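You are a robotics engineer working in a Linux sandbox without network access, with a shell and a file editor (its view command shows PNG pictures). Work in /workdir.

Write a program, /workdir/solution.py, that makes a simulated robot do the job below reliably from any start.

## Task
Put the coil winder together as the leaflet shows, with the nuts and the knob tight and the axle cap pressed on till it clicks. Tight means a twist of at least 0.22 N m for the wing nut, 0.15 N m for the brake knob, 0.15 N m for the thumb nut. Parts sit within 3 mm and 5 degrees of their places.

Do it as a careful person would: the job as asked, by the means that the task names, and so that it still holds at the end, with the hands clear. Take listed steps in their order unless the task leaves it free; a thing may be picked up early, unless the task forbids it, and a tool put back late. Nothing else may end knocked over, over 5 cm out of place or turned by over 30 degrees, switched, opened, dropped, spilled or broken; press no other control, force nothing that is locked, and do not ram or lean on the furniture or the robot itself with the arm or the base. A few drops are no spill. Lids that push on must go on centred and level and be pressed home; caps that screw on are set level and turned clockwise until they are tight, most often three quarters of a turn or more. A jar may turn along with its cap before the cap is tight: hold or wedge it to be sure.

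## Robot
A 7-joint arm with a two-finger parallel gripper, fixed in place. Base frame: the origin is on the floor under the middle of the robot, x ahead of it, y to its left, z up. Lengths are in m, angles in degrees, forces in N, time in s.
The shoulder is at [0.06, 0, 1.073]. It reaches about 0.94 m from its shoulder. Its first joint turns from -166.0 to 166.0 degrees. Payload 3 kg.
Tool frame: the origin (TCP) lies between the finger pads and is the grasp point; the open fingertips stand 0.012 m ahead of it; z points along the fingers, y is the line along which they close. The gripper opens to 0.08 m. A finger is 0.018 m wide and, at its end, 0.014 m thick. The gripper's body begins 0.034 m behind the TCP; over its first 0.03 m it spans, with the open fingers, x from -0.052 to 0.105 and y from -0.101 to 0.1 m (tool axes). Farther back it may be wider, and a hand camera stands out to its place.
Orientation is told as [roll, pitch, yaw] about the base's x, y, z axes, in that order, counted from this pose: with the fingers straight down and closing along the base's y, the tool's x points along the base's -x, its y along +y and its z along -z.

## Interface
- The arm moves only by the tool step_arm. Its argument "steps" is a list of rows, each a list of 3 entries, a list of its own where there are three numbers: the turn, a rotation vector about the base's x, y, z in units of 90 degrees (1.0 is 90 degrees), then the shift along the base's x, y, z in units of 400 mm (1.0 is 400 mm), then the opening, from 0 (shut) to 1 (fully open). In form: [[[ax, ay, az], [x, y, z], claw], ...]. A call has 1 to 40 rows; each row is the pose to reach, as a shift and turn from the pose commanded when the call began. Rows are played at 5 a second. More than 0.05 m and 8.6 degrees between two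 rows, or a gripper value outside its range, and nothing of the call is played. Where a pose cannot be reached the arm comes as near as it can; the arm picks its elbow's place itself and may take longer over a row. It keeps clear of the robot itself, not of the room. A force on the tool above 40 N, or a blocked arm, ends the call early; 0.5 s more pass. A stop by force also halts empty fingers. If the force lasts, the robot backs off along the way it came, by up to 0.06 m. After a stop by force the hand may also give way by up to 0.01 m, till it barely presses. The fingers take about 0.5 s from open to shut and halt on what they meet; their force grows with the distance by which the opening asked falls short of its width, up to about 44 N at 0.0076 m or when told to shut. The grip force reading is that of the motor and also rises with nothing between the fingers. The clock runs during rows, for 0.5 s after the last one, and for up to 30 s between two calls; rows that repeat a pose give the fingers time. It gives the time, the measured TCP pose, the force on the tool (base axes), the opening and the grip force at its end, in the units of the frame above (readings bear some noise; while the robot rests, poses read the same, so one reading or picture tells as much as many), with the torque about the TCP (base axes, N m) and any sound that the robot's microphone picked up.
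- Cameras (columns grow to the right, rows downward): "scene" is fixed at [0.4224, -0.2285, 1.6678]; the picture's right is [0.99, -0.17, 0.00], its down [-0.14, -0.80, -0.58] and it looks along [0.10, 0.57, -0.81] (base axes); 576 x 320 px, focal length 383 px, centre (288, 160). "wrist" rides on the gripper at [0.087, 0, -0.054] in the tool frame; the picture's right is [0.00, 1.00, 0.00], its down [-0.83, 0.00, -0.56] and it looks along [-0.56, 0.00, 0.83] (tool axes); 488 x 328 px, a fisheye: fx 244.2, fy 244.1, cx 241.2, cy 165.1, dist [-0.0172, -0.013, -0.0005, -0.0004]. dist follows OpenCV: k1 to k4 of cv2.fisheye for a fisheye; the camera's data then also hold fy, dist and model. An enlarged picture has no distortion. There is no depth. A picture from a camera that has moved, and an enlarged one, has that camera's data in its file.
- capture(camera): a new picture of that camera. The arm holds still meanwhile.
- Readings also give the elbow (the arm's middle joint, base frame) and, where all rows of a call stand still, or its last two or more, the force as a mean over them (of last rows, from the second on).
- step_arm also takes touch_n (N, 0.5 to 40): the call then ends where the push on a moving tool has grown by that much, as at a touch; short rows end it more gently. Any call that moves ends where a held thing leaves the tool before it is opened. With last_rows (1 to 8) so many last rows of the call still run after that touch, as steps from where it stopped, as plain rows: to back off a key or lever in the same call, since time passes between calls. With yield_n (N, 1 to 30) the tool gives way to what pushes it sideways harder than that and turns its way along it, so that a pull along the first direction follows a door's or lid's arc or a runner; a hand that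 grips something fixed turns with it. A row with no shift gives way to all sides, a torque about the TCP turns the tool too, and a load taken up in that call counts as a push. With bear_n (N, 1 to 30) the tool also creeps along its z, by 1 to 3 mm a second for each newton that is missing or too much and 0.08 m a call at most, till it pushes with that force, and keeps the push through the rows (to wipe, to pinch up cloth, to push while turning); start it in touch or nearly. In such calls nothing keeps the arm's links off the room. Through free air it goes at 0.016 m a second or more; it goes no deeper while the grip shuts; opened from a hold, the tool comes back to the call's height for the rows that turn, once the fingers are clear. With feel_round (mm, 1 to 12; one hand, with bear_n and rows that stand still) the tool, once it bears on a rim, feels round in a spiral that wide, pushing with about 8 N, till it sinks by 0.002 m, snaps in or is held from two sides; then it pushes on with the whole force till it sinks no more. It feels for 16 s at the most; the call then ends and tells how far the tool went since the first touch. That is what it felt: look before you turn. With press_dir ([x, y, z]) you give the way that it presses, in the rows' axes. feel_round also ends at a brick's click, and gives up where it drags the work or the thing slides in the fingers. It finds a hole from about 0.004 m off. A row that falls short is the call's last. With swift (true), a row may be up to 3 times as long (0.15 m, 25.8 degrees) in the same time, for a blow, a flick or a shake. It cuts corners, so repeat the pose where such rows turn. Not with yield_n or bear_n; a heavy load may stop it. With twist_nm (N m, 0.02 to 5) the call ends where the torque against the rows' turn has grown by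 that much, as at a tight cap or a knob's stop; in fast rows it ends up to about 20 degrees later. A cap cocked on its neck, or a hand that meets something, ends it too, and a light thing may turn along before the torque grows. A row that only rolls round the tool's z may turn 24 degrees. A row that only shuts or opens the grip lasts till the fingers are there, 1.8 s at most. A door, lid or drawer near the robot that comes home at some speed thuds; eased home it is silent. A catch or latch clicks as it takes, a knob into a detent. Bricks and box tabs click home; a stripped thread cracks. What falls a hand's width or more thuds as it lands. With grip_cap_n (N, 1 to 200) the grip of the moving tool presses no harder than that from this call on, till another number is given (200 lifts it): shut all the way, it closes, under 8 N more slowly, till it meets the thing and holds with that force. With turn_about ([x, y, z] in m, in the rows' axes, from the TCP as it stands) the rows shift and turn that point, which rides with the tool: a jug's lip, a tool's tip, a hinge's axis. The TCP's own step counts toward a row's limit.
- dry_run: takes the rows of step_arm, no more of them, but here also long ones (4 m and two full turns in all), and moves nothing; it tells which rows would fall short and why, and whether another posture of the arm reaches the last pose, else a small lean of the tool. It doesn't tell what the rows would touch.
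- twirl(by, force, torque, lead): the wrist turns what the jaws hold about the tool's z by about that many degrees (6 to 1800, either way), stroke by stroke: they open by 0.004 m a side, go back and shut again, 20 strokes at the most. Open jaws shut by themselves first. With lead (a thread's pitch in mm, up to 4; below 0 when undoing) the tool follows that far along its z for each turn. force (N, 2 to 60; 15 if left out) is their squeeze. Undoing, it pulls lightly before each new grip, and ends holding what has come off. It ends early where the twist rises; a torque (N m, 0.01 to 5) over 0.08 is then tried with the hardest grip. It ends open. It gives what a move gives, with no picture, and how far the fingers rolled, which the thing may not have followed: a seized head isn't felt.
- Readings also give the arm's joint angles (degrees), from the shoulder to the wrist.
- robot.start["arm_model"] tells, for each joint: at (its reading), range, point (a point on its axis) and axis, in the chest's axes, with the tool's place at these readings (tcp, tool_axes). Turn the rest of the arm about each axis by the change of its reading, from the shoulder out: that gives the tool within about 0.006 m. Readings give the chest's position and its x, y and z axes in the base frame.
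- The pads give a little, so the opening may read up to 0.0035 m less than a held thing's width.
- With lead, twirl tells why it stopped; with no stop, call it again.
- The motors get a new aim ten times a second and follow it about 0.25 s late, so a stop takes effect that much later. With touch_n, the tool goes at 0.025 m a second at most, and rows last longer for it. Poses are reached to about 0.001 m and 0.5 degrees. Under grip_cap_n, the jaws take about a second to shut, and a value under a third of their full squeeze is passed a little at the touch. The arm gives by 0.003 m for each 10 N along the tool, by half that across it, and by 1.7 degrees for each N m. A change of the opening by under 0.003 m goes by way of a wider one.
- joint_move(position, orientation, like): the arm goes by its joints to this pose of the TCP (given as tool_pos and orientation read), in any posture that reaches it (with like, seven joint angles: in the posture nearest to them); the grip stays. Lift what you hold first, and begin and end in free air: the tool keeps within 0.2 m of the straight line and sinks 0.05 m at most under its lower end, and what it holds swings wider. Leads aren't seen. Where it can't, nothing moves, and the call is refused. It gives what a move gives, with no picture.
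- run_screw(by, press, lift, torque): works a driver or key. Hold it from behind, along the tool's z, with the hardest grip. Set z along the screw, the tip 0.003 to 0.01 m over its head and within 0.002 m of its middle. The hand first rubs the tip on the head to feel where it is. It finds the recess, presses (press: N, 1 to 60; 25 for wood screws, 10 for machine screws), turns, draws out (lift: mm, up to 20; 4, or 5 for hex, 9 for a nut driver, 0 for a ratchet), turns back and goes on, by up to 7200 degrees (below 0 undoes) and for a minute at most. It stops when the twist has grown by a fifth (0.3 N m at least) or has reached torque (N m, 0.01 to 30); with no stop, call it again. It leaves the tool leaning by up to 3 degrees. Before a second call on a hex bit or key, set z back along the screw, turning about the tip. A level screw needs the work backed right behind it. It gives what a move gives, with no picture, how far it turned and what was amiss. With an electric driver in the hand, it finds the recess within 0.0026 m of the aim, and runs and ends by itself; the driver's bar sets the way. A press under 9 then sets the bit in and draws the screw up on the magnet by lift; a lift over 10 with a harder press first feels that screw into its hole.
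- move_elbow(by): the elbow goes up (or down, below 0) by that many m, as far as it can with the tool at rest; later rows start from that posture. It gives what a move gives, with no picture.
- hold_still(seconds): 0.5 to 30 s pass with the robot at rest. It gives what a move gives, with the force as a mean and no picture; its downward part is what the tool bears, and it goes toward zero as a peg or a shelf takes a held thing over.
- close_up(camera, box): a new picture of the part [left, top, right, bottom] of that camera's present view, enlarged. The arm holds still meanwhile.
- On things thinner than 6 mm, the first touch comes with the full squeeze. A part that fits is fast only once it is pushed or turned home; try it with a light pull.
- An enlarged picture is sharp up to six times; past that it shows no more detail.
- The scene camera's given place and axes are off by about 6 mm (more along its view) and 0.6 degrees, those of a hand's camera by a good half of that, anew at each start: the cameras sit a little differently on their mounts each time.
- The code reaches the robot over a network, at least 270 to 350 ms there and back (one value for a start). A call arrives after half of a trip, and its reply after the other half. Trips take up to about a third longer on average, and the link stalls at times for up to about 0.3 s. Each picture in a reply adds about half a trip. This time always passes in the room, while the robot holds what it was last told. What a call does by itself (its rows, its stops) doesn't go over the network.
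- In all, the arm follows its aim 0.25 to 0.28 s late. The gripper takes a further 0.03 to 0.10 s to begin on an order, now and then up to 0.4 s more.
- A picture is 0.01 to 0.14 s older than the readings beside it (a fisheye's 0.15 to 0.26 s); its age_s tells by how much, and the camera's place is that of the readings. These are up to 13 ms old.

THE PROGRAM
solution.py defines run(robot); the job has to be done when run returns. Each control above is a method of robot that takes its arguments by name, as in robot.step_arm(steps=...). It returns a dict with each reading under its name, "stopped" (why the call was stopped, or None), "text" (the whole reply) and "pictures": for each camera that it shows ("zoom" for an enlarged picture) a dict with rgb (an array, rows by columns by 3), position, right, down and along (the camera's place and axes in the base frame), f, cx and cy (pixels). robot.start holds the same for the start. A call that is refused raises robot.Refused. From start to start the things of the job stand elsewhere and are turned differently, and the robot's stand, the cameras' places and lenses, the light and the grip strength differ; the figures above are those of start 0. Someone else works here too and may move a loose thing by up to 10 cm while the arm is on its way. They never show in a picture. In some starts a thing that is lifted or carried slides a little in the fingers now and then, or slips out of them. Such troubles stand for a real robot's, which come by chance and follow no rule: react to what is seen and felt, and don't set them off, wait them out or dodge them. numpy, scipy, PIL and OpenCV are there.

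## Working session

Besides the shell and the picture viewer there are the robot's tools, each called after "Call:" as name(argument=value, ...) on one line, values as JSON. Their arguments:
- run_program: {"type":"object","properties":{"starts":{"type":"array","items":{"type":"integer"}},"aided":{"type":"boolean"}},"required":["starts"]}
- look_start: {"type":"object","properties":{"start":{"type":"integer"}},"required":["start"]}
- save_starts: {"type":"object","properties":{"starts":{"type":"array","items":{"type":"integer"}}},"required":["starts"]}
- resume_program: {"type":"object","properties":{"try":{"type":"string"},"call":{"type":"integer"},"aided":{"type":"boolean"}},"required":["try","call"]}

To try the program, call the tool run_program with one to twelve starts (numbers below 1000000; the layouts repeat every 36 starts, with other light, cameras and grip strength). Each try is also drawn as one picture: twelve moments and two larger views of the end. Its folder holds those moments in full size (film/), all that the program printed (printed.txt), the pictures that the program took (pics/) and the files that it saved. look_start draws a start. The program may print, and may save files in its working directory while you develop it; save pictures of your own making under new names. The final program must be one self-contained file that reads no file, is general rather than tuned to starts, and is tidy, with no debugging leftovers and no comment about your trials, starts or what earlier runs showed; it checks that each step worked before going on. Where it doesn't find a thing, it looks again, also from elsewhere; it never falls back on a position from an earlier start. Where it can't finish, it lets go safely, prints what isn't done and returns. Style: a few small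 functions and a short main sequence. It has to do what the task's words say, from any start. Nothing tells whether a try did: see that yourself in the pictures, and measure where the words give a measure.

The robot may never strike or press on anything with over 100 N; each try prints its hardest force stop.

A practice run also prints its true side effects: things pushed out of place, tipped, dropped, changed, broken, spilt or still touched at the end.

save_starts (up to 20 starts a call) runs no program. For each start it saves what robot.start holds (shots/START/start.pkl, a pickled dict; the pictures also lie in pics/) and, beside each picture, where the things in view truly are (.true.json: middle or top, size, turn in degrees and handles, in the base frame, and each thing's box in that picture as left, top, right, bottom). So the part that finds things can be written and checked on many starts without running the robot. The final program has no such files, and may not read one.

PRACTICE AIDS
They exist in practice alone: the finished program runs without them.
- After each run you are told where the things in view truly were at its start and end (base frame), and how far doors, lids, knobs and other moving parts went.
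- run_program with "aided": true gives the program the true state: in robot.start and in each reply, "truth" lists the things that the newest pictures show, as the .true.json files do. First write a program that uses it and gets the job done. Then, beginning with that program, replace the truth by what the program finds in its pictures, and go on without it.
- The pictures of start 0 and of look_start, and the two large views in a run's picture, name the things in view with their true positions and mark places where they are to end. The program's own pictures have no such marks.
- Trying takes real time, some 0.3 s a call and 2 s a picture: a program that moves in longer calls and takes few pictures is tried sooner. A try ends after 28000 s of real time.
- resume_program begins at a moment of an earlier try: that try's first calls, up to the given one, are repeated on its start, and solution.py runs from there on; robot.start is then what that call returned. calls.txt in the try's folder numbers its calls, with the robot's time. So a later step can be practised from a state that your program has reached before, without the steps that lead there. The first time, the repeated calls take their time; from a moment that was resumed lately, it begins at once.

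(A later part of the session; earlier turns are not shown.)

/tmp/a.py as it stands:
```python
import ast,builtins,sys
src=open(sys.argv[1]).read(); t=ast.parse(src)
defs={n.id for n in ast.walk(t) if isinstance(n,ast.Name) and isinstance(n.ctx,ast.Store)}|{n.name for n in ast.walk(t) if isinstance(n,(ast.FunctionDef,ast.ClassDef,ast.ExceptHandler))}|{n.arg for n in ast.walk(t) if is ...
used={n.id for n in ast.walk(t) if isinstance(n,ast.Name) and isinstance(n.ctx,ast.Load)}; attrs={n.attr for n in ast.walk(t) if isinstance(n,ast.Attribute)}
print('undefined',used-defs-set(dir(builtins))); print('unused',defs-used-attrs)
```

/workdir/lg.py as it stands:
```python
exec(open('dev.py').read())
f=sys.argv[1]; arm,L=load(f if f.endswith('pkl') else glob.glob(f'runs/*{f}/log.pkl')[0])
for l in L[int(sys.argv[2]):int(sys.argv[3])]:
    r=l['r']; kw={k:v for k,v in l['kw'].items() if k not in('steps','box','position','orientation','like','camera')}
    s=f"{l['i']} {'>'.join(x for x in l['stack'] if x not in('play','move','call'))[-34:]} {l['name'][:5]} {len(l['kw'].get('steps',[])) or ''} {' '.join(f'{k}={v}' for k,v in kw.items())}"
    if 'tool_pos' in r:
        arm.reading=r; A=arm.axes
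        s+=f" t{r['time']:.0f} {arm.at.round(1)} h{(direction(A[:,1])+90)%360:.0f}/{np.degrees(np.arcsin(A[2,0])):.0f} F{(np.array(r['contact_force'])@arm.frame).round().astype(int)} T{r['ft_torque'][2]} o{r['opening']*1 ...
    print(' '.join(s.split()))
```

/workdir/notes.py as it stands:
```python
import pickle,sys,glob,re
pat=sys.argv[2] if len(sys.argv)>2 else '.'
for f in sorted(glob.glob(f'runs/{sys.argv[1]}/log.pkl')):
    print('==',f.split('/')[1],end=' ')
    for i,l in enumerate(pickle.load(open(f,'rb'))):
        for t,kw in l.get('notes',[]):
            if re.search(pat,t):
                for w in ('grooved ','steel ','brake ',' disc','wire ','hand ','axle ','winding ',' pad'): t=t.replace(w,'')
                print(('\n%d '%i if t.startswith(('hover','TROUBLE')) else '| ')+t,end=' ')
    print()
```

```bash
cd /workdir && cat src/a.py src/d.py
```

```text
"""Puts the coil winder together.

Lengths are in mm and angles in degrees. Once the winder's plate is found, places are given in
its frame: the origin lies on the table between the cover studs, x runs along the plate toward
the hand wheel, y points away from the robot and z up.
"""
from contextlib import suppress
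from dataclasses import dataclass, replace
from functools import cached_property
from itertools import chain, islice, product

import cv2
import numpy as np
from scipy.optimize import least_squares
from scipy.spatial.transform import Rotation

UP = np.array([0.0, 0.0, 1.0])
SHOULDER = np.array([60.0, 0.0, 1073.0])
TABLE_HEIGHT = 740.0
FINGERTIP = 12.4
FINGERS_DOWN = np.diag([-1.0, 1.0, -1.0])
ROLL_RANGE = 150
CAMERA_AT = np.array([87.0, 0.0, -54.0])
CAMERA_AXES = np.array([[0, 1, 0], [-0.8269, 0, -0.5623], [-0.5623, 0, 0.8269]]).T
PLATE_TOP = 16.0
PLATE_MIDDLE = np.array([-1.0, 4.0, 0.0])
PLATE_SIZE = (354.0, 120.0)


class Trouble(Exception):
    """A step has not worked."""


class Missing(Exception):
    """Something that the job needs cannot be found."""


def spin(axis, degrees):
    return Rotation.from_euler(axis, degrees, degrees=True).as_matrix()


def toward(degrees):
    """Level unit vectors that point in the given directions."""
    angle = np.radians(degrees)
    return np.stack([np.cos(angle), np.sin(angle), 0 * angle], -1)


def direction(vector):
    return np.degrees(np.arctan2(vector[1], vector[0]))


def spread(vector):
    return np.hypot(vector[..., 0], vector[..., 1])


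def at_height(point, z):
    return np.array([point[0], point[1], z], float)


def grid(middle, half_x, half_y, step):
    x, y = np.meshgrid(*(step * np.arange(-(half // step), half // step + 1) for half in (half_x, half_y)))
    return middle + np.dstack([x, y, 0 * x])


@dataclass(eq=False)
class Pose:
    """A pose of the tool: the camera's side of the hand faces heading, tilt raises that side and bank rocks it."""
    at: np.ndarray
    heading: float
    tilt: float = 0.0
    bank: float = 0.0

    @cached_property
    def axes(self):
        return spin("ZYX", (self.heading, -self.tilt, 180 + self.bank))

    def raised(self, by):
        return replace(self, at=self.at + by * UP)

    def level(self, z):
        return replace(self, at=at_height(self.at, z))


class View:
    """A picture with the place and the axes of its camera, and the hue that the table has in it."""

    def __init__(self, picture, at, axes, wood=None):
        self.picture, self.rgb, self.wood = picture, picture["rgb"], wood
        self.focal, self.centre = picture["f"], np.array([picture["cx"], picture["cy"]]) - 0.5
        self.fisheye = picture["dist"] if picture.get("model") == "fisheye" else None
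        self.at, self.axes = at, axes
        self.fields, self.unexplained = {}, None

    def project(self, points):
        ray = (points - self.at) @ self.axes
        if self.fisheye is None:
            scale = 1 / np.maximum(ray[..., 2], 1e-3)
        else:
            angle = np.minimum(np.arctan2(spread(ray), ray[..., 2]), 1.5)
            scale = angle * np.polyval([*self.fisheye[::-1], 1], angle ** 2) / (spread(ray) + 1e-9)
        return ray[..., :2] * scale[..., None] * self.focal + self.centre

    def sample(self, image, points):
        """The image's values at a two-dimensional array of points; zero outside the picture."""
        return cv2.remap(image, self.project(points).astype(np.float32), None, cv2.INTER_LINEAR)

    def edges(self, blur):
        """Edges as vectors of twice their angle, each near unit length at its crest."""
        if blur not in self.fields:
            image = cv2.GaussianBlur(np.log(self.rgb.astype(np.float32) + 25), (0, 0), blur)
            gx, gy = (cv2.Scharr(image, -1, *order) * blur / 32 for order in ((1, 0), (0, 1)))
            near = cv2.getStructuringElement(cv2.MORPH_ELLIPSE, (2 * int(2 * blur + 0.5) + 1,) * 2)
            strength = cv2.dilate((gx * gx + gy * gy).sum(2), near) + 0.05 ** 2
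            self.fields[blur] = np.dstack([(gy * gy - gx * gx).sum(2), -2 * (gx * gy).sum(2)]) / strength[..., None]
        return self.fields[blur]


class Arm:
    """The robot, addressed in the work frame."""

    def __init__(self, robot):
        self.robot = robot
        self.lens = robot.capture(camera="wrist")["pictures"]["wrist"]
        self.origin, self.frame = TABLE_HEIGHT * UP, np.eye(3)
        self.mount_at, self.mount_axes = CAMERA_AT, CAMERA_AXES
        self.reading = robot.hold_still(seconds=0.5)
        self.aim_at, self.aim_axes, self.aim_opening = self.at, self.axes, 80.0
        self.adrift = True
        self.held = self.wood = None

    @property
    def at(self):
        return self.to_work(1000 * np.array(self.reading["tool_pos"]))

    @property
    def axes(self):
        return self.frame.T @ spin("xyz", self.reading["orientation"]) @ FINGERS_DOWN

    @property
    def aim(self):
        heading, dip, bank = Rotation.from_matrix(self.aim_axes * [1, -1, -1]).as_euler("ZYX", degrees=True)
        return Pose(self.aim_at, heading, -dip, bank)

    @property
    def opening(self):
        return 1000 * self.reading["opening"]

    @property
    def shoulder(self):
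        return self.to_work(SHOULDER)

    def to_work(self, point):
        return (point - self.origin) @ self.frame

    def move_frame(self, origin, yaw):
        """Takes the given place and turn as the new work frame."""
        turn = spin("z", yaw)
        self.aim_at, self.aim_axes = (self.aim_at - origin) @ turn, turn.T @ self.aim_axes
        self.origin, self.frame = self.origin + self.frame @ origin, self.frame @ turn

    def bearing(self, point):
        return direction(point - self.shoulder)

    def roll(self, pose):
        """How far the wrist is rolled from the middle of its range."""
        return (pose.heading - self.bearing(pose.at) - 45) % 360 - 180

    def reaches(self, pose, leeway=0):
        along = pose.axes[:, 2]
        wrist = pose.at - 207 * along - self.shoulder
        stretch = np.hypot(np.linalg.norm(wrist - along * (wrist @ along)) - 88, wrist @ along)
        return 205 - leeway < stretch < 712 + leeway / 2 and abs(self.roll(pose)) <= ROLL_RANGE + leeway

    def drawn_in(self, pose):
        """The pose brought to the strip in front of the plate's middle, where the hand can turn freely."""
        at = np.clip(pose.at, [-np.inf, -100, 0], [np.inf, -10, np.inf])
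        return replace(pose, at=at - max(spread(at - self.shoulder) - 620, 0) * toward(self.bearing(at)))

    def path(self, start, end, pace=40.0):
        """Poses along a straight line, with the wrist rolling within its range."""
        swing = (self.bearing(end.at) - self.bearing(start.at) + 180) % 360 - 180
        angles = np.array([start.heading, start.tilt, start.bank])
        turn = np.array([self.roll(end) - self.roll(start) + swing, end.tilt - start.tilt, end.bank - start.bank])
        count = int(max(np.linalg.norm(end.at - start.at) / pace, np.linalg.norm(turn) / 7.5)) + 1
        return [Pose(start.at + share * (end.at - start.at), *(angles + share * turn)) for share in np.arange(1, count + 1) / count]

    def routes(self, goal, z):
        """The stops of two ways to the goal at a height: straight, and by the strip in front of the plate."""
        start = self.aim
        return [[stop.level(z) for stop in (start, *detour, goal)] for detour in ([], [self.drawn_in(start), self.drawn_in(goal)])]

    def rows(self, poses):
        """The poses as turns and shifts from the present aim; the turns go on smoothly past half a turn."""
        rows, last = [], np.zeros(3)
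        for pose in poses:
            turn = self.frame @ Rotation.from_matrix(pose.axes @ self.aim_axes.T).as_rotvec(degrees=True)
            last = turn if np.linalg.norm(turn - last) < 180 else turn * (1 - 360 / np.linalg.norm(turn))
            rows.append([list(last / 90), list(self.frame @ (pose.at - self.aim_at) / 400), min(1.0, self.aim_opening / 80)])
        return rows

    def can_follow(self, stops):
        poses = [pose for leg in zip([self.aim, *stops], stops) for pose in self.path(*leg)[::-5][::-1]]
        return "would fall short" not in self.robot.dry_run(steps=self.rows(poses))["text"]

    def play(self, poses, **options):
        """Goes through the poses, one a row; tells whether it came to their end."""
        for first in range(0, len(poses), 40):
            batch, start = poses[first:first + 40], self.aim_at
            self.reading = self.robot.step_arm(steps=self.rows(batch), **options)
            self.aim_at, self.aim_axes = batch[-1].at, batch[-1].axes
            reason = self.reading["stopped"] or ""
            dropped = "left the tool" in reason or self.held and self.opening < 2
            if "row's line" in reason and not dropped:
                line = self.aim_at - start
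                self.aim_at, self.adrift = start + line * ((self.at - start) @ line) / max(line @ line, 1e-9), True
                return False
            if reason or dropped or "out of reach" in self.reading["text"] or "bear_n" in options:
                self.aim_at, self.aim_axes, self.adrift = self.at, self.axes, True
                if dropped:
                    raise Trouble("it slipped out of the fingers")
                return False
        return True

    def move(self, pose, pace=40.0):
        if not self.play(self.path(self.aim, pose, pace)):
            raise Trouble(f"the arm did not get through: {self.reading['stopped'] or 'out of reach'}")

    def feel(self, pose, pace, force=5):
        """Moves till the pose is reached or something is touched; gives the way that is left."""
        self.play(self.path(self.aim, pose, pace) + [pose], touch_n=force)
        return np.linalg.norm(self.aim_at - pose.at)

    def fingers(self, opening, force=200):
        self.aim_opening = opening
        self.play([self.aim] * 2, grip_cap_n=force)

    def swing(self, pose, like):
        """Goes to the pose by the joints, in the posture nearest to the given one."""
        position = (self.origin + self.frame @ pose.at) / 1000
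        turn = Rotation.from_matrix(self.frame @ pose.axes @ FINGERS_DOWN).as_euler("xyz", degrees=True)
        with suppress(self.robot.Refused):
            self.reading = self.robot.joint_move(position=list(position), orientation=list(turn), like=list(like))
            self.aim_at, self.aim_axes, self.adrift = pose.at, pose.axes, False

    def anchor(self):
        """Sets the robot's own aim anew after a stop, and swings a strayed elbow back upright."""
        stray = self.reading["joint angles"][2]
        for back in [stray / 4] * 3 if abs(stray) > 60 else [0] * self.adrift:
            self.swing(self.aim, self.reading["joint angles"] + back * np.array([1.0, 0, -1, 0, 0, 0, 0]))

    def unwind(self):
        """Takes an arm that has wound itself up into an easy posture, high over the table."""
        if np.abs(self.reading["joint angles"][2:5:2]).max() > 90:
            easy = self.outlook(np.zeros(3))
            self.play(self.path(self.aim, self.aim.level(easy.at[2]), 20))
            if self.at[2] > 220:
                self.swing(easy, [direction(self.frame @ (easy.at - self.shoulder)), 0, 0, 120, 0, 60, -45 - self.roll(easy)])

    def settle(self):
        self.reading = self.robot.hold_still(seconds=0.5)

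    def view(self, picture):
        return View(picture, self.at + self.axes @ self.mount_at, self.axes @ self.mount_axes, self.wood)

    def look(self, point=None, width=None):
        """A picture from the resting hand: the whole view, or about width across around the point."""
        self.settle()
        if point is None:
            return self.view(self.robot.capture(camera="wrist")["pictures"]["wrist"])
        whole = self.view(self.lens)
        size = np.array(whole.rgb.shape[1::-1])
        half = np.clip(whole.focal * np.arctan(width / 2 / np.linalg.norm(point - whole.at)), 36, 150)
        middle = np.clip(whole.project(point), half, size - half)
        box = [int(round(edge)) for edge in (*(middle - half), *(middle + half))]
        return self.view(self.robot.close_up(camera="wrist", box=box)["pictures"]["zoom"])

    def scene(self):
        picture = self.robot.capture(camera="scene")["pictures"]["scene"]
        axes = np.array([picture["right"], picture["down"], picture["along"]]).T
        return View(picture, self.to_work(1000 * np.array(picture["position"])), self.frame.T @ axes)

    def outlook(self, point, aside=0):
        """The pose from which the camera looks outward and down at the point, shifted aside if asked."""
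        outward, distance, height = self.bearing(point), spread(point - self.shoulder), 380
        stand = np.clip(distance - (60 if aside else 150), 300, 640)
        tilt = np.clip(22 - np.degrees(np.arctan2(distance - stand, height)), -20, 30)
        eye = self.shoulder + stand * toward(outward + np.degrees(aside / stand))
        pose = Pose(at_height(eye, height), outward + 180, tilt)
        return replace(pose, at=pose.at - pose.axes @ CAMERA_AT)


@dataclass(frozen=True)
class Hold:
    """A way to grip a part: the fingertips stand at height over its foot and x off its axis.

    The fingers close along the part's axis of the given number, or else along any diameter.
    """
    width: float
    height: float
    force: float = 20
    along: int = None
    x: float = 0.0

    def suits(self, line):
        return abs(line[2]) < 0.12 if self.along is None else abs(line[self.along]) > 0.992


HOLDS = {
    ROLLER: [Hold(22, 5), Hold(12, 3, along=2)],
    COVER: [Hold(59, 1.5, 30, along=0)],
    THUMB_NUT: [Hold(22, 2.5), Hold(9, 1.5, along=2)],
    FELT: [Hold(28, 1.5), Hold(8, 1, along=2)],
    SPRING: [Hold(12, 6), Hold(20, 7, along=2)],
    KNOB: [Hold(28, 2.5), Hold(12, 3, along=2)],
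    CORK: [Hold(48, 1.5), Hold(8, 1, along=2)],
    SPOOL: [Hold(58, 34, 30), Hold(50, 22, 30, along=2)],
    WING_NUT: [Hold(18, 4, along=1), Hold(42, 6)],
    WHEEL: [Hold(58, 2.5, 30, along=1), Hold(58, 2, 30), Hold(10, 24, 30, x=20)],
    CAP: [Hold(18, 4, 30), Hold(13, 3, along=2)],
    MANDREL: [Hold(7, 100, 30), Hold(7, 88, 30), Hold(7, 45, 30), Hold(21, 23, 30)],
}
TILTS = ((0,), (-8, 8), (-15, 15), (22,), (30,), (-22,), (38,), (-28,), (46,), (52,))


@dataclass
class Grasp:
    part: Part
    hold: Hold
    pose: Pose
    opening: float
    lean: int

    @property
    def square(self):
        """Whether the part can be fitted as it is held this way."""
        kind = self.part.kind
        if kind is MANDREL:
            return self.lean == 0
        return self.part.upright and self.hold is HOLDS[kind][0] and self.pose.tilt == 0


class Held(Part):
    """A part in the fingers, with its place and axes in the tool's frame."""

    def balls(self):
        rim = [centre + self.axes @ (share * self.kind.extent * toward(turn))
               for turn in np.arange(0.0, 360, 30) for centre, share in ((self.at, 0.4), (self.at, 1), (self.face, 1))]
< truncated lines 348-487 >
...ced(pose), lean))
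    for pose in islice(chain(stands, useful, resting_poses(bench, bench.free_spots())), 4):
        bench.travel(pose.raised(30))
        if arm.feel(pose.raised(10), 4) < 2:
            break
    else:
        raise Trouble("there is no room to put it down")
    arm.feel(pose.raised(-4), 1, 3)
    part = held.placed(pose)
    spot = at_height(part.middle, 0)
    note("down", held.kind.name, spot, pose.tilt, lean, arm.at - pose.at)  #DEV
    let_go(arm, 45)
    if part.upright:
        bench.loose.insert(0, Part(part.kind, spot + part.kind.stands_at * UP, spin("z", direction(part.axes[:, 0]))))
    elif (seen := examine(bench, spot)).score > SURE:
        mistaken = not seen.kind.period and seen.axes[:, 2] @ part.axes[:, 2] < -0.1
        bench.loose.insert(0, seen.overturned() if mistaken else seen)


def foot_height(arm):
    return (arm.at + arm.axes @ arm.held.at)[2]


def hang(bench):
    """Lifts the mandrel by its top, with a grip so slack that it swings upright, and sees how it then hangs."""
    arm = bench.arm
    for slack, rise in ((2, 118), (1.5, 10), (1, 10)):
        arm.fingers(0, slack if arm.held.placed(arm.aim).lean > 25 else 30)
        arm.move(arm.aim.raised(rise), 5)
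        arm.fingers(0, 30)
        seen = fit_swung(View(arm.look(arm.at + 50 * arm.axes[:, 2], 150).picture, arm.mount_at, arm.mount_axes))
        arm.held = Held(MANDREL, seen.at, seen.axes)
        note("swung", seen.score, seen.at, direction([-seen.axes[2, 2], seen.axes[0, 2]]), at=arm.at + arm.axes @ seen.at, axes=arm.axes @ seen.axes, kind=MANDREL)  #DEV
        if landing(MANDREL, seen.axes[:, 2])[1] == 0:
            return
    raise Trouble("it does not swing upright")


def gauge(bench):
    """Touches the table with the held part's foot, which tells how far from the camera it is."""
    arm = bench.arm
    pose = next(resting_poses(bench, bench.free_spots()), None)
    if not pose:
        raise Trouble("there is no room to gauge it")
    bench.travel(pose.raised(20))
    arm.feel(pose.raised(-8), 1, 2)
    ray = arm.held.at - arm.mount_at
    note("gauge", foot_height(arm), pose.tilt)  #DEV
    arm.held.at = arm.held.at - ray * foot_height(arm) / (arm.axes @ ray)[2]


def drag(bench, part):
    """Draws a part that cannot be gripped toward an easier place, with the shut fingertips on top of it."""
    arm = bench.arm
    options = ([fingertips_at(summit(part) + 4 * UP, heading, *(lean * toward(way)[:2]))
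                for heading, way in product(range(0, 360, 10), range(0, 360, 30))] for lean in range(0, 50, 7))
    pose = next((pose for poses in options for pose in good_poses(bench, poses, 0, 0.5)), None)
    if not pose:
        raise Trouble("the fingers cannot get at it")
    arm.aim_opening = 0
    pose = approach(bench, part, pose)
    bench.forget(part)
    carried = Held(part.kind, (part.at + 4 * UP - pose.at) @ pose.axes, pose.axes.T @ part.axes).balls()

    def merit(shift):
        poses = arm.path(pose, replace(pose, at=pose.at + shift), 8)
        gaps = [bench.clearance([pose, *poses], balls) for balls in (hand_balls(0), carried)]
        jam = sum(min(gap.min() - min(gap[0], 2), 0) for gap in gaps) - 100 * (not arm.reaches(poses[-1]))
        return bench.ease(at_height(part.at + shift, 0)) + 20 * jam - 0.1 * spread(shift)

    lengths = (30, 55, 80) if part.upright else (30, 55, 80, 140, 220)
    shift = max((length * toward(way) for length in lengths for way in range(0, 360, 15)), key=merit)
    note("drag", part.kind.name, part.at, shift)  #DEV
    arm.feel(pose.raised(2), 5)
    arm.feel(pose.raised(-10), 0.7, 2)
    arm.play(arm.path(arm.aim, replace(arm.aim, at=arm.aim_at + shift), 5), bear_n=6, press_dir=[0, 0, -1])
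    arm.move(arm.aim.raised(30), 10)


def on_post(part, step):
    return part.upright and spread(part.at - step.post.tip) < 3 and part.at[2] < step.post.top - 1.5


def fetch(bench, step):
    """Takes the step's part; one that is awkward to grip is first brought to a better place.

    Tells whether it has lifted the part, and not just gripped it where it already is on its post.
    """
    arm = bench.arm
    for _ in range(6):
        part = find(bench, step.kind)
        try:
            grasp = plan_grasp(bench, part)
            if not grasp:
                drag(bench, part)
                continue
            grip(bench, grasp)
        finally:
            bench.forget(part)
        if grasp.square and on_post(part, step):
            return False
        square = grasp.square and (part.lean < 1 or step.kind is MANDREL)
        if square and part.lean < 1:
            sight_held(arm)
        elif square:
            hang(bench)
            gauge(bench)
        arm.move(arm.aim.raised(25), 8)
        if square:
            return True
        put_down(bench)
    raise Trouble("it cannot be gripped squarely")


def free_arc(bench, step):
    """The longest run of headings through which the hand can turn a nut, lowest first."""
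    at = at_height(step.post.tip, step.seat + HOLDS[step.kind][0].height + FINGERTIP)
    headings, hand = bench.arm.bearing(at) + 225 + np.arange(-140, 141, 5), hand_balls(0)
    free = bench.clearance([Pose(at, heading) for heading in headings], hand[hand[:, 2] < -30]) > 4
    run = max((run[1:] for run in np.split(np.r_[0, headings], np.flatnonzero(~free) + 1)), key=len)
    if len(run) < 19:
        raise Trouble("there is no room to turn it")
    return run[0], run[-1]


def set_on(bench, step):
    """Carries the held part to its post and lowers it onto the post's tip."""
    arm, held = bench.arm, bench.arm.held
    if step.torque:
        headings = [free_arc(bench, step)[1]]
    elif step.kind.period:
        headings = np.arange(0, 360, step.kind.period) - direction(Pose(UP, 0).axes @ held.axes[:, 0])
    else:
        headings = range(0, 360, 10)
    poses = [held.pose(at_height(step.post.tip, step.release), heading) for heading in headings]
    pose = next(good_poses(bench, poses, arm.opening + 8, -3), None)
    if not pose:
        raise Trouble("there is no room for the hand at its place")
    bench.travel(held.pose(step.post.tip + 14 * UP, pose.heading))
    if sight_held(arm) > 1 and step.kind is not MANDREL:
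        raise Trouble("it has slid in the fingers")
    top = held.pose(step.post.tip, pose.heading)
    arm.feel(top.raised(3), 2)
    miss = at_height(top.at - arm.at, 0)
    if spread(miss) > 0.9:
        top = replace(top, at=top.at + miss)
        arm.move(top.raised(3))
    note("aim", arm.at + arm.axes @ held.at - step.post.tip, pose.heading % 360)  #DEV
    arm.feel(top.raised(-4.5), 1)
    note("depth", step.post.top - foot_height(arm))  #DEV


def lower(arm, step):
    """Slides the held part down, first feeling for the post if it rests on the tip; gives how far it has gone on."""
    for search in ({}, {"feel_round": 4}):
        if foot_height(arm) > step.post.top - 2.5:
            arm.play([arm.aim] * 3, bear_n=8, press_dir=[0, 0, -1], grip_cap_n=200, **search)
            note("felt", len(search), step.post.top - foot_height(arm), arm.at + arm.axes @ arm.held.at - step.post.tip, (arm.reading["stopped"] or "")[18:50])  #DEV
    for short, pace in ((4, 4), (0, 1.5), (0, 1)):
        way = foot_height(arm) - step.release - short
        if way > 1.2 and foot_height(arm) < step.post.top - 2.5:
            arm.feel(arm.aim.raised(-way), pace)
    note("left", foot_height(arm) - step.release)  #DEV
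    return step.post.top - foot_height(arm)


def slide_down(bench, step):
    if lower(bench.arm, step) < 2.5:
        raise Trouble("it does not go on")


def stand_in(bench, step):
    """Lowers the mandrel into its bushing; where it sticks, its place in the fingers is measured anew."""
    for tries_left in (2, 1, 0):
        if lower(bench.arm, step) > 13:
            return
        if tries_left:
            hang(bench)
            gauge(bench)
            set_on(bench, step)
    raise Trouble("it does not go in")


def holds_fast(arm):
    """Tries the held part with a light pull."""
    rest = arm.aim
    arm.play(arm.path(rest, rest.raised(3), 1) + [rest.raised(3)] * 3)
    pull = -arm.reading["contact_force"][2]
    note("pull", pull)  #DEV
    arm.move(rest, 1.5)
    return pull > 2


def press_home(bench, step):
    arm = bench.arm
    arm.fingers(0)
    for force in (12, 18, 26):
        arm.feel(arm.aim.raised(step.seat - 6 - foot_height(arm)), 1, force)
        note("press", force, foot_height(arm), str(arm.reading.get("heard")))  #DEV
        if "snap" in (arm.reading.get("heard") or ""):
            return
    raise Trouble("it does not click on")


def rolling(start, degrees, pitch=0.0):
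    """Poses that roll the hand clockwise, going down with the thread."""
    turns = np.linspace(0, degrees, int(abs(degrees) / 20) + 2)[1:]
    return [Pose(start.at - UP * pitch * turn / 360, start.heading - turn) for turn in turns]


def tighten(arm, step, room):
    """Turns the nut on in small steps with the hardest grip; gives the twist that it has borne."""
    arm.fingers(0)
    twists = [0.0] * 3
    while len(twists) < 3 + min(room, 90) // 3 and min(twists[-2:]) < step.torque + 0.1:
        arm.play(rolling(arm.aim, 3, step.pitch))
        twists.append(arm.reading["ft_torque"][2])
    note("twist", len(twists) - 3, *twists[-3:], np.convolve(twists, np.ones(3) / 3).max())  #DEV
    return np.convolve(twists, np.ones(3) / 3).max()


def screw_down(bench, step):
    """Runs a nut down stroke by stroke and tightens it, with as much twist to spare as the grip allows."""
    arm, hold = bench.arm, HOLDS[step.kind][0]
    low, high = free_arc(bench, step)
    height, turned, spare = step.seat + hold.height + FINGERTIP + 0.7, 0.0, 0.08

    def room():
        return (arm.aim.heading - low + 30) % 360 - 30

    while turned < 3500:
        before = room()
        free = arm.play(rolling(arm.aim, before, step.pitch), twist_nm=0.12)
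        if arm.held and not holds_fast(arm):
            arm.held = arm.held if step.kind is WING_NUT else arm.held.overturned()
            raise Trouble("its thread does not catch this way up")
        arm.held = None
        note("stop", turned + before - room()) if not free else 0  #DEV
        if not free:
            if tighten(arm, step, room()) > step.torque + spare:
                return
            spare *= 0.6
        turned += max(before - room(), 60)
        back = high - low - room()
        if step.kind is WING_NUT:
            back = 180 * ((back + 5) // 180) or 90 * ((back + 5) // 90) * (high - low < 180)
        arm.fingers(2 * step.kind.extent + 10)
        start = Pose(at_height(step.post.tip, arm.aim_at[2] + height - arm.at[2]), arm.aim.heading)
        if not arm.play([start] + rolling(start, -back)):
            raise Trouble("the hand cannot turn back")
        arm.fingers(0, hold.force)
    raise Trouble("it turns without getting tight")


@dataclass(frozen=True)
class Step:
    """A part goes on a post; its foot is let go at the height release and ends at seat."""
    kind: Kind
    post: Drum
    seat: float
    release: float
    finish: object = slide_down
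    torque: float = 0.0
    pitch: float = 1.0


STEPS = [
    *(Step(ROLLER, pin, 16, 24.5) for pin in ROLLER_PINS),
    Step(COVER, Drum(0, 44), 29, 31),
    *(Step(THUMB_NUT, stud, 37, 37, screw_down, 0.15) for stud in COVER_STUDS),
    Step(FELT, BRAKE_STUD, 16, 19),
    Step(FELT, BRAKE_STUD, 24, 25),
    Step(SPRING, BRAKE_STUD, 32, 33),
    Step(KNOB, BRAKE_STUD, 52, 52, screw_down, 0.15),
    Step(CORK, SPOOL_STUD, 16, 39),
    Step(SPOOL, SPOOL_STUD, 24, 24.5),
    Step(WING_NUT, SPOOL_STUD, 74, 74, screw_down, 0.22, 1.25),
    Step(WHEEL, AXLE, 36, 36.5),
    Step(CAP, AXLE, 52, 52, press_home),
    Step(MANDREL, BUSHING, 18, 18.5, stand_in),
]


def inspect(bench, step):
    """The part as it is seen in its seat: from close by or, in doubt, from three sides."""
    kind, seat = step.kind, at_height(step.post.tip, step.seat)
    part = fit_part(bench.arm.look(seat + kind.body.tip, 2 * kind.extent + 60), kind, seat, 3)
    note("check", kind.name, part.score, part.at - seat, direction(part.axes[:, 0]), at=part.at, axes=part.axes, kind=kind)  #DEV
    if part.score < 0.28 or spread(part.at - seat) > 1.3:
        views = [bench.glance(seat, 190, aside) for aside in (0, -150, 150)]
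        part = fit_resting(views, kind, np.vstack([np.vstack(grid(seat + z * UP, 3, 3, 3)) for z in range(-9, 40)]))
        note("recheck", kind.name, part.score, part.at - seat, part.axes[:, 2], at=part.at, axes=part.axes, kind=kind)  #DEV
        if part.score < 0.2 or np.linalg.norm(part.at - seat) > 2.8:
            raise Trouble("it does not sit in its place")
    return part


def free_hand(bench):
    """Puts down what the hand still holds, and lifts the hand clear."""
    arm = bench.arm
    if arm.held and arm.opening > 3:
        try:
            return put_down(bench)
        except Trouble as trouble:
            print(f"While putting it down: {trouble}.")
            note("TROUBLE down", str(trouble), arm.at)  #DEV
    let_go(arm, 25)
    arm.unwind()


def carry_out(bench, step):
    bench.used_spots.clear()
    for _ in range(9):
        try:
            if fetch(bench, step):
                set_on(bench, step)
            step.finish(bench, step)
            let_go(bench.arm, 60)
            bench.fitted.append(inspect(bench, step))
            return
        except (Trouble, bench.arm.robot.Refused) as trouble:
            print(f"The {step.kind.name}: {trouble}.")
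            note("TROUBLE", step.kind.name, str(trouble), bench.arm.at)  #DEV
            free_hand(bench)
    raise Trouble(f"the {step.kind.name} could not be fitted")


def explore(arm):
    """Finds the plate, the leaflet and the loose parts."""
    for _ in range(3):
        search_plate(arm)
        if calibrate(arm):
            break
    else:
        raise Missing("the winder's pins cannot be made out")
    arm.move(arm.outlook(np.zeros(3)))
    overview = arm.look()
    arm.wood = overview.wood = table_tone(overview)
    bench = Bench(arm, find_leaflet(overview))
    REC.log[0].update(frame=(arm.origin, arm.frame), mount=(arm.mount_at, arm.mount_axes))  #DEV
    survey(bench)
    note("survey", len(bench.loose), *[f"{p.kind.name}:{p.score:.2f}" for p in bench.loose if p.score < .4])  #DEV
    search(bench, KINDS)
    return bench


def run(robot):
    arm, steps = Arm(robot), list(STEPS)
    try:
        bench = explore(arm)
        while steps:
            snapshot(bench, steps)  #DEV
            carry_out(bench, steps[0])
            steps.pop(0)
        print("The coil winder is put together.")
    except (Trouble, Missing, robot.Refused) as trouble:
        print(f"Stopped: {trouble}. Not done: {', '.join(dict.fromkeys(step.kind.name for step in steps))}.")
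    arm.held, arm.aim_opening = None, min(arm.opening + 10, 80)
    arm.play(arm.path(arm.aim, arm.aim.level(max(240, arm.at[2])), 20))
```

```bash
cd /workdir && sed -n 55,205p src/d.py
```

```text
    def balls(self):
        rim = [centre + self.axes @ (share * self.kind.extent * toward(turn))
               for turn in np.arange(0.0, 360, 30) for centre, share in ((self.at, 0.4), (self.at, 1), (self.face, 1))]
        return np.c_[rim, np.full(len(rim), 2.0)]

    def placed(self, pose):
        return Part(self.kind, pose.at + pose.axes @ self.at, pose.axes @ self.axes)

    def pose(self, spot, heading):
        """The pose of the tool that sets the part down on the spot."""
        pose = Pose(np.zeros(3), heading, landing(self.kind, self.axes[:, 2])[0])
        part = self.placed(pose)
        return replace(pose, at=spot - at_height(part.middle, part.floor))


def landing(kind, axis):
    """How to set down a held part, whose axis is given in the tool's frame, as nearly upright as can be.

    Gives the tilt of the hand, and the lean at which the part will come to rest.
    """
    needed, tipping = direction([-axis[2], axis[0]]), direction([kind.middle[2], kind.body.radius])
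    if abs(axis[1]) > 0.7:
        return 0, 90
    for lean, margin in ((0, tipping), (90, 90 - tipping), (180, 360)):
        exact = needed - lean * np.sign(needed)
        tilt = np.clip(exact, -28, 54)
        if abs(exact - tilt) < 0.55 * margin:
            return tilt, lean


def fingertips_at(point, *angles):
    """The pose in which the shut fingers' lowest edge is level with the point."""
    pose = Pose(point, *angles)
    return pose.raised(np.abs(pose.axes[2]) @ [9, 14, FINGERTIP])


def good_poses(bench, poses, opening, least):
    """The reachable poses with at least that much room; roomy ones that take little turning come first."""
    arm, hand, wide = bench.arm, hand_balls(opening), hand_balls(opening + 24)
    poses = [pose for pose in poses if arm.reaches(pose) and arm.reaches(pose.raised(120))]
    gaps = zip(poses, *(bench.clearance(poses, balls) for balls in (hand, wide[wide[:, 2] > 5], hand[hand[:, 2] < -30])))
    merits = {pose: min(gap, 6) + 0.2 * min(beside, 6) + 0.15 * min(behind, 25) - 0.005 * abs(arm.roll(pose) - arm.roll(arm.aim))
              for pose, gap, beside, behind in gaps if gap > least}
    for pose in sorted(merits, key=merits.get, reverse=True):
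        if any(arm.can_follow(stops[1:] + [pose]) for stops in arm.routes(pose, pose.at[2] + 70)):
            yield pose
        else: note("DRY no", pose.at, pose.heading, pose.tilt, arm.roll(pose))  #DEV


def plan_grasp(bench, part, leans=(0, 90, 180)):
    """The grasp with the least tilt that lets the part be set down with the first lean that can be had; or None."""
    kind, axis = part.kind, part.axes[:, 2]
    lowest = part.floor + 3.2 if part.floor > 3 else 1.5
    for lean, tilts, hold, slack in product(leans, TILTS, HOLDS[kind], (14, 8)):
        tip = part.at + part.axes @ [hold.x, 0, hold.height + 3] - 3 * UP
        first = direction(axis if hold.along is None else part.axes[:, hold.along])
        headings = [heading for heading in first + np.arange(0, 360, 10) if hold.suits(toward(heading + 90) @ part.axes)]
        poses = [fingertips_at(at_height(tip, max(tip[2], lowest)), heading, tilt) for tilt in tilts for heading in headings]
        swings_upright = kind is MANDREL and hold.height > 80
        poses = [pose for pose in poses if lean == (0 if swings_upright else landing(kind, axis @ pose.axes)[1])]
        for pose in good_poses(bench, poses, hold.width + slack, 2.5):
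            return Grasp(part, hold, pose, hold.width + slack, lean)
    return None


def approach(bench, part, pose):
    """Hovers over the pose and takes a close look at the part; gives the pose set right by it."""
    arm, kind = bench.arm, part.kind
    bench.travel(pose.level(max(105, pose.at[2] + 70)))
    if not part.upright:
        note("hover fallen", kind.name, pose.heading % 360, pose.tilt)  #DEV
        return pose
    view = arm.look(part.face + 30 * UP * (kind is MANDREL), 2 * kind.extent + 60)
    seen = fit_part(view, kind, part.at, 6, part.axes)
    note("hover", kind.name, seen.score, seen.at - part.at, pose.heading % 360, pose.tilt, at=seen.at, axes=seen.axes, kind=kind)  #DEV
    if seen.score < (0.25 if view.sample(colours(view)[kind.colour], seen.rim()[None]).mean() > 0.4 else 0.5):
        raise Trouble("it is not where it was seen")
    turn, hole_up = seen.axes @ part.axes.T, kind is CAP and locate(view, [ring(5.2, 12.5)], seen.at, 1.5)[0] > 0.4
    if hole_up or abs(direction(turn[:, 0])) > 8:
        bench.loose.insert(0, seen.overturned() if hole_up else seen)
        raise Trouble("it does not lie as it seemed to")
    pose = replace(pose, at=seen.at + turn @ (pose.at - part.at), heading=pose.heading + direction(turn[:, 0]))
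    part.at, part.axes = seen.at, seen.axes
    arm.move(pose.level(arm.aim_at[2]))
    return pose


def sight_held(arm):
    """Corrects where the part sits in the fingers from a picture; gives the size of the correction."""
    held = arm.held
    view = arm.look(arm.at + arm.axes @ (held.at + held.axes @ held.kind.body.tip), 2 * held.kind.body.radius + 34)
    expected, axes = arm.at + arm.axes @ held.at, arm.axes @ held.axes
    shapes = (held.kind.body, Drum(3.25, 6, 0.5)) if held.kind is MANDREL else held.kind.shapes
    near, far = (locate(view, shapes, expected, span, [axes]) for span in (1.2, 12))
    score, at, _ = far if far[0] > near[0] + 0.05 else near
    held.at = (at - arm.at) @ arm.axes
    note("held", held.kind.name, score, (at - expected) @ arm.axes, arm.opening, at=at, axes=axes, kind=held.kind)  #DEV
    return np.linalg.norm(at - expected)


def grip(bench, grasp):
    """Goes down around the part and shuts the fingers on it."""
    arm, part, hold = bench.arm, grasp.part, grasp.hold
    arm.aim_opening = grasp.opening
    if arm.feel(approach(bench, part, grasp.pose), 5) > 2:
        raise Trouble("the fingers met something on the way down")
    arm.fingers(0, hold.force)
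    if not 0.75 * min(hold.width, 2 * part.kind.body.radius) - 1 < arm.opening < hold.width + 3:
        raise Trouble("the fingers did not get hold of it")
    bench.forget(part)
    arm.held = Held(part.kind, (part.at - arm.at) @ arm.axes, arm.axes.T @ part.axes)
    arm.held.at[1] = -arm.held.axes[1] @ [hold.x, 0, hold.height + 3]
    if part.kind is MANDREL and part.upright and part.at[2] < PLATE_TOP:
        bench.mandrel_stands = [part.at]


def let_go(arm, rise):
    arm.held = None
    arm.fingers(arm.opening + 8)
    arm.play(arm.path(arm.aim, arm.aim.raised(rise), 12))


def resting_poses(bench, spots):
    """Poses that set the held part down on one of the spots."""
    arm = bench.arm
    for spot in spots:
        poses = [arm.held.pose(spot, heading) for heading in range(0, 360, 15)]
        lowest = max(poses[0].at[2], fingertips_at(1.5 * UP, 0, poses[0].tilt).at[2])
        yield from good_poses(bench, [pose.level(lowest) for pose in poses], arm.opening + 8, 1.5)


def gains(bench, part, lean):
    """Tells whether a part that is set down like this could then be taken with a better grip."""
    grasp = plan_grasp(bench, part, [max(lean - 90, 0)])
    return grasp and (grasp.square or not part.upright)


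def put_down(bench):
    """Sets the held part on a free place of the table, or the mandrel back in its stand, and notes how it lies."""
    arm, held = bench.arm, bench.arm.held
    lean = landing(held.kind, held.axes[:, 2])[1]
    stands = resting_poses(bench, bench.mandrel_stands * (held.kind is MANDREL and not lean))
    useful = (pose for pose in resting_poses(bench, bench.free_spots()) if gains(bench, held.placed(pose), lean))
    for pose in islice(chain(stands, useful, resting_poses(bench, bench.free_spots())), 4):
        bench.travel(pose.raised(30))
        if arm.feel(pose.raised(10), 4) < 2:
            break
    else:
        raise Trouble("there is no room to put it down")
    arm.feel(pose.raised(-4), 1, 3)
```

```bash
cd /workdir && python3 lg.py 033_start17 222 245; python3 notes.py '033_start*' 'TROUBLE|recheck|fallen|drag|DONE' | cut -c1-200 | tail -70
```

```text
222 carry_out>fetch>sight_held>look close
223 carry_out>fetch step_ 4 t342 [ 28.6 -164.3 41.8] h40/0 F[0 1 0] T-0.01 o20.8 q20,157,-103
224 on>good_poses><genexpr>>can_follow dry_r 3
225 set_on>travel><genexpr>>can_follow dry_r 4
226 carry_out>set_on>travel step_ 2 t344 [ 29. -162.9 75.5] h40/0 F[1 0 0] T0.0 o20.8 q34,160,-115
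227 carry_out>set_on>travel step_ 6 t346 [15.8 10.5 76.7] h360/0 F[0 0 0] T0.0 o20.8 q22,127,-74
228 carry_out>set_on>travel>descend step_ 1 t347 [16. 10.5 71.8] h360/0 F[ 0 0 -1] T0.0 o20.8 q21,127,-73
229 rry_out>set_on>travel>descend>feel step_ 4 touch_n=5 t349 [15.1 9.5 60.4] h360/0 F[0 0 1] T0.0 o20.8 q20,126,-72
230 _out>set_on>sight_held>look>settle hold_ seconds=0.5 t350 [15. 9.6 60.5] h360/0 F[-1 0 -1] T-0.03 o20.8 q20,126,-72
231 carry_out>set_on>sight_held>look close
232 carry_out>set_on>feel step_ 7 touch_n=5 t353 [14.6 10.1 49.3] h360/0 F[ 0 -1 0] T0.01 o20.8 q20,126,-72
233 carry_out>set_on>feel step_ 9 touch_n=5 t356 [14.8 10.5 42. ] h360/0 F[ 0 0 -1] T0.0 o20.8 q19,126,-71
234 carry_out>let_go>fingers step_ 2 grip_cap_n=200 t357 [14.9 8.4 41.8] h360/0 F[ 1 0 -2] T-0.05 o28.8 q19,126,-71 stopped in row 1: the force on the tool passed its limit at 40 N (the
235 carry_out>let_go step_ 6 t359 [ 14.3 9.3 101.9] h360/0 F[ 0 -2 0] T0.01 o28.8 q24,128,-75
236 carry_out>inspect>look>settle hold_ seconds=0.5 t360 [ 14.2 9.6 102.3] h360/0 F[-1 0 0] T0.02 o28.8 q24,128,-75
237 carry_out>inspect>look close
238 sp>good_poses><genexpr>>can_follow dry_r 3
239 proach>travel><genexpr>>can_follow dry_r 6
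240 rry_out>fetch>grip>approach>travel step_ 1 t363 [ 14.1 9.6 105.3] h360/0 F[-1 0 0] T0.01 o35.8 q24,128,-75
241 >grip>approach>travel>anchor>swing joint t364 [ 14.8 8.3 105.3] h360/0 F[0 0 0] T-0.01 o35.8 q24,128,-75
242 rry_out>fetch>grip>approach>travel step_ 1 t366 [ 13.9 -10.8 105.2] h360/0 F[0 0 1] T0.0 o35.8 q25,132,-75
243 rry_out>fetch>grip>approach>travel step_ 7 t368 [279.8 -11.1 104.9] h360/-0 F[1 1 0] T-0.04 o35.8 q19,121,-104
244 rry_out>fetch>grip>approach>travel step_ 3 t369 [279.3 94.6 104.9] h360/0 F[1 1 0] T-0.01 o35.8 q18,97,-101
291 TROUBLE thumb nut it slipped out of the fingers [ 92.9 -122.2 73.1] 
630 TROUBLE spring it has slid in the fingers [-74.8 -0.9 89.9] 
752 TROUBLE cork it slipped out of the fingers [334.9 65.3 38.7] 
816 TROUBLE spool it slipped out of the fingers [-447.2 -49.6 190.3] 
965 TROUBLE wheel it has slid in the fingers [133. 24. 89.4] 
== 033_start11 
137 TROUBLE roller it slipped out of the fingers [ 52.5 -154.3 42.6] 
== 033_start12 
== 033_start16 
== 033_start17 
135 TROUBLE roller the fingers did not get hold of it [-271.7 -31.9 17.4] 
== 033_start18 
143 TROUBLE roller it slipped out of the fingers [ 288.9 -196.4 42.2] 
275 TROUBLE roller cover the fingers did not get hold of it [456.3 -32.3 14.2] 
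421 TROUBLE thumb nut it slipped out of the fingers [100.3 81.1 40.3] 
699 TROUBLE cork it slipped out of the fingers [-121.5 11.7 108.8] 
704 TROUBLE down it slipped out of the fingers [-109.1 -129.2 109. ] 
== 033_start19 
191 TROUBLE roller it slipped out of the fingers [-100.9 81.7 43.1] 
750 TROUBLE wing nut it has slid in the fingers [-136.7 11.1 113.4] 
== 033_start2 
120 TROUBLE made mandrel [122. 19.3 100.9] 
142 hover fallen mandrel 270 0.0 | drag mandrel [ 62.5 141.3 12.2] [29. -7.8 0. ] 
169 hover fallen mandrel 270 0.0 | drag mandrel [ 90.1 139. 12.2] [29. -7.8 0. ] 
196 hover fallen mandrel 270 0.0 | drag mandrel [118.8 133.4 12.2] [30. 0. 0.] 
223 hover fallen mandrel 270 0.0 | drag mandrel [148.6 135.2 12.2] [30. 0. 0.] 
250 hover fallen mandrel 270 0.0 | drag mandrel [179.7 135.8 12.2] [ 40. -69.3 0. ] 
277 hover fallen mandrel 270 0.0 | drag mandrel [193.6 121. 12.2] [ 40. -69.3 0. ] 
281 TROUBLE mandrel it cannot be gripped squarely [253.2 56. 38.7] 
306 hover fallen mandrel 250 0.0 | drag mandrel [207.3 105.5 12.2] [ 27.5 -47.6 0. ] 
333 hover fallen mandrel 203.14 15 
345 TROUBLE mandrel it slipped out of the fingers [-56.6 -73.4 175.8] 
370 hover fallen mandrel 306.4 -8 
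374 TROUBLE mandrel the arm did not get through: stopped in row 4: the force on the tool passed its limit at 40 N (the readings are from after the stop); the commanded pose is now the measured one [-7
383 TROUBLE down it slipped out of the fingers [-299.4 116.2 49.2] 
409 hover fallen mandrel 279.0 -8 
441 hover fallen mandrel 224.7 0 
478 hover fallen mandrel 359.7 0 | DONE mandrel 
== 033_start39 
476 TROUBLE spring it has slid in the fingers [-72.3 -0.7 90.8] | recheck knob 0.51 [-0.4 0. 2. ] [0. 0. 1.] 
630 TROUBLE spool it is not where it was seen [-248.9 -33.1 119. ] 
== 033_start4 
122 TROUBLE made mandrel [-69.2 48. 94.4] 
144 hover fallen mandrel 280 0.0 | drag mandrel [-113.8 134.7 12.2] [-30. 0. 0.] 
171 hover fallen mandrel 270 0.0 | drag mandrel [-144.9 135.9 12.2] [-121.2 -70. 0. ] 
198 hover fallen mandrel 280 0.0 | drag mandrel [-187.9 125.5 12.2] [-121.2 -70. 0. ] 
225 hover fallen mandrel 335.3 0 | DONE mandrel 
272 TROUBLE made mandrel [-97.1 -80.4 48.8] 
294 hover fallen mandrel 7.9 0 
325 hover fallen mandrel 14.6 30 | DONE mandrel 
371 TROUBLE made mandrel [-51.4 -64.5 72.4] 
397 hover fallen mandrel 228.0 0 
429 hover fallen mandrel 240.7 0 
462 hover fallen mandrel 240.1 0 | DONE mandrel 
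== 033_start51 
195 TROUBLE roller it slipped out of the fingers [ 14.1 -10.9 76.5] 
800 TROUBLE wing nut it does not lie as it seemed to [-339. -200.4 105.5] 
== 033_start82 
120 TROUBLE made mandrel [-182.3 -34.5 120.8] 
156 hover fallen mandrel 275.3 -8 | recheck mandrel 0.08 [ 3. -2.6 33. ] [0. 0. 1.] 
203 TROUBLE mandrel it does not sit in its place [-47.2 17.9 307.7] 
227 hover fallen mandrel 263.82 0 
238 TROUBLE mandrel it slipped out of the fingers [266.3 -28.5 146.1] 
263 hover fallen mandrel 147.22 0 | DONE mandrel 
377 TROUBLE made mandrel [ 5.8 -97.4 72.2] 
413 hover fallen mandrel 272.73 15 
439 TROUBLE mandrel it slipped out of the fingers [ 97.9 -6.1 147.2] 
464 hover fallen mandrel 235.8 0 | DONE mandrel 
510 TROUBLE made mandrel [-39.9 -8.3 108.2] 
532 hover fallen mandrel 294.9 0 | DONE mandrel 
```

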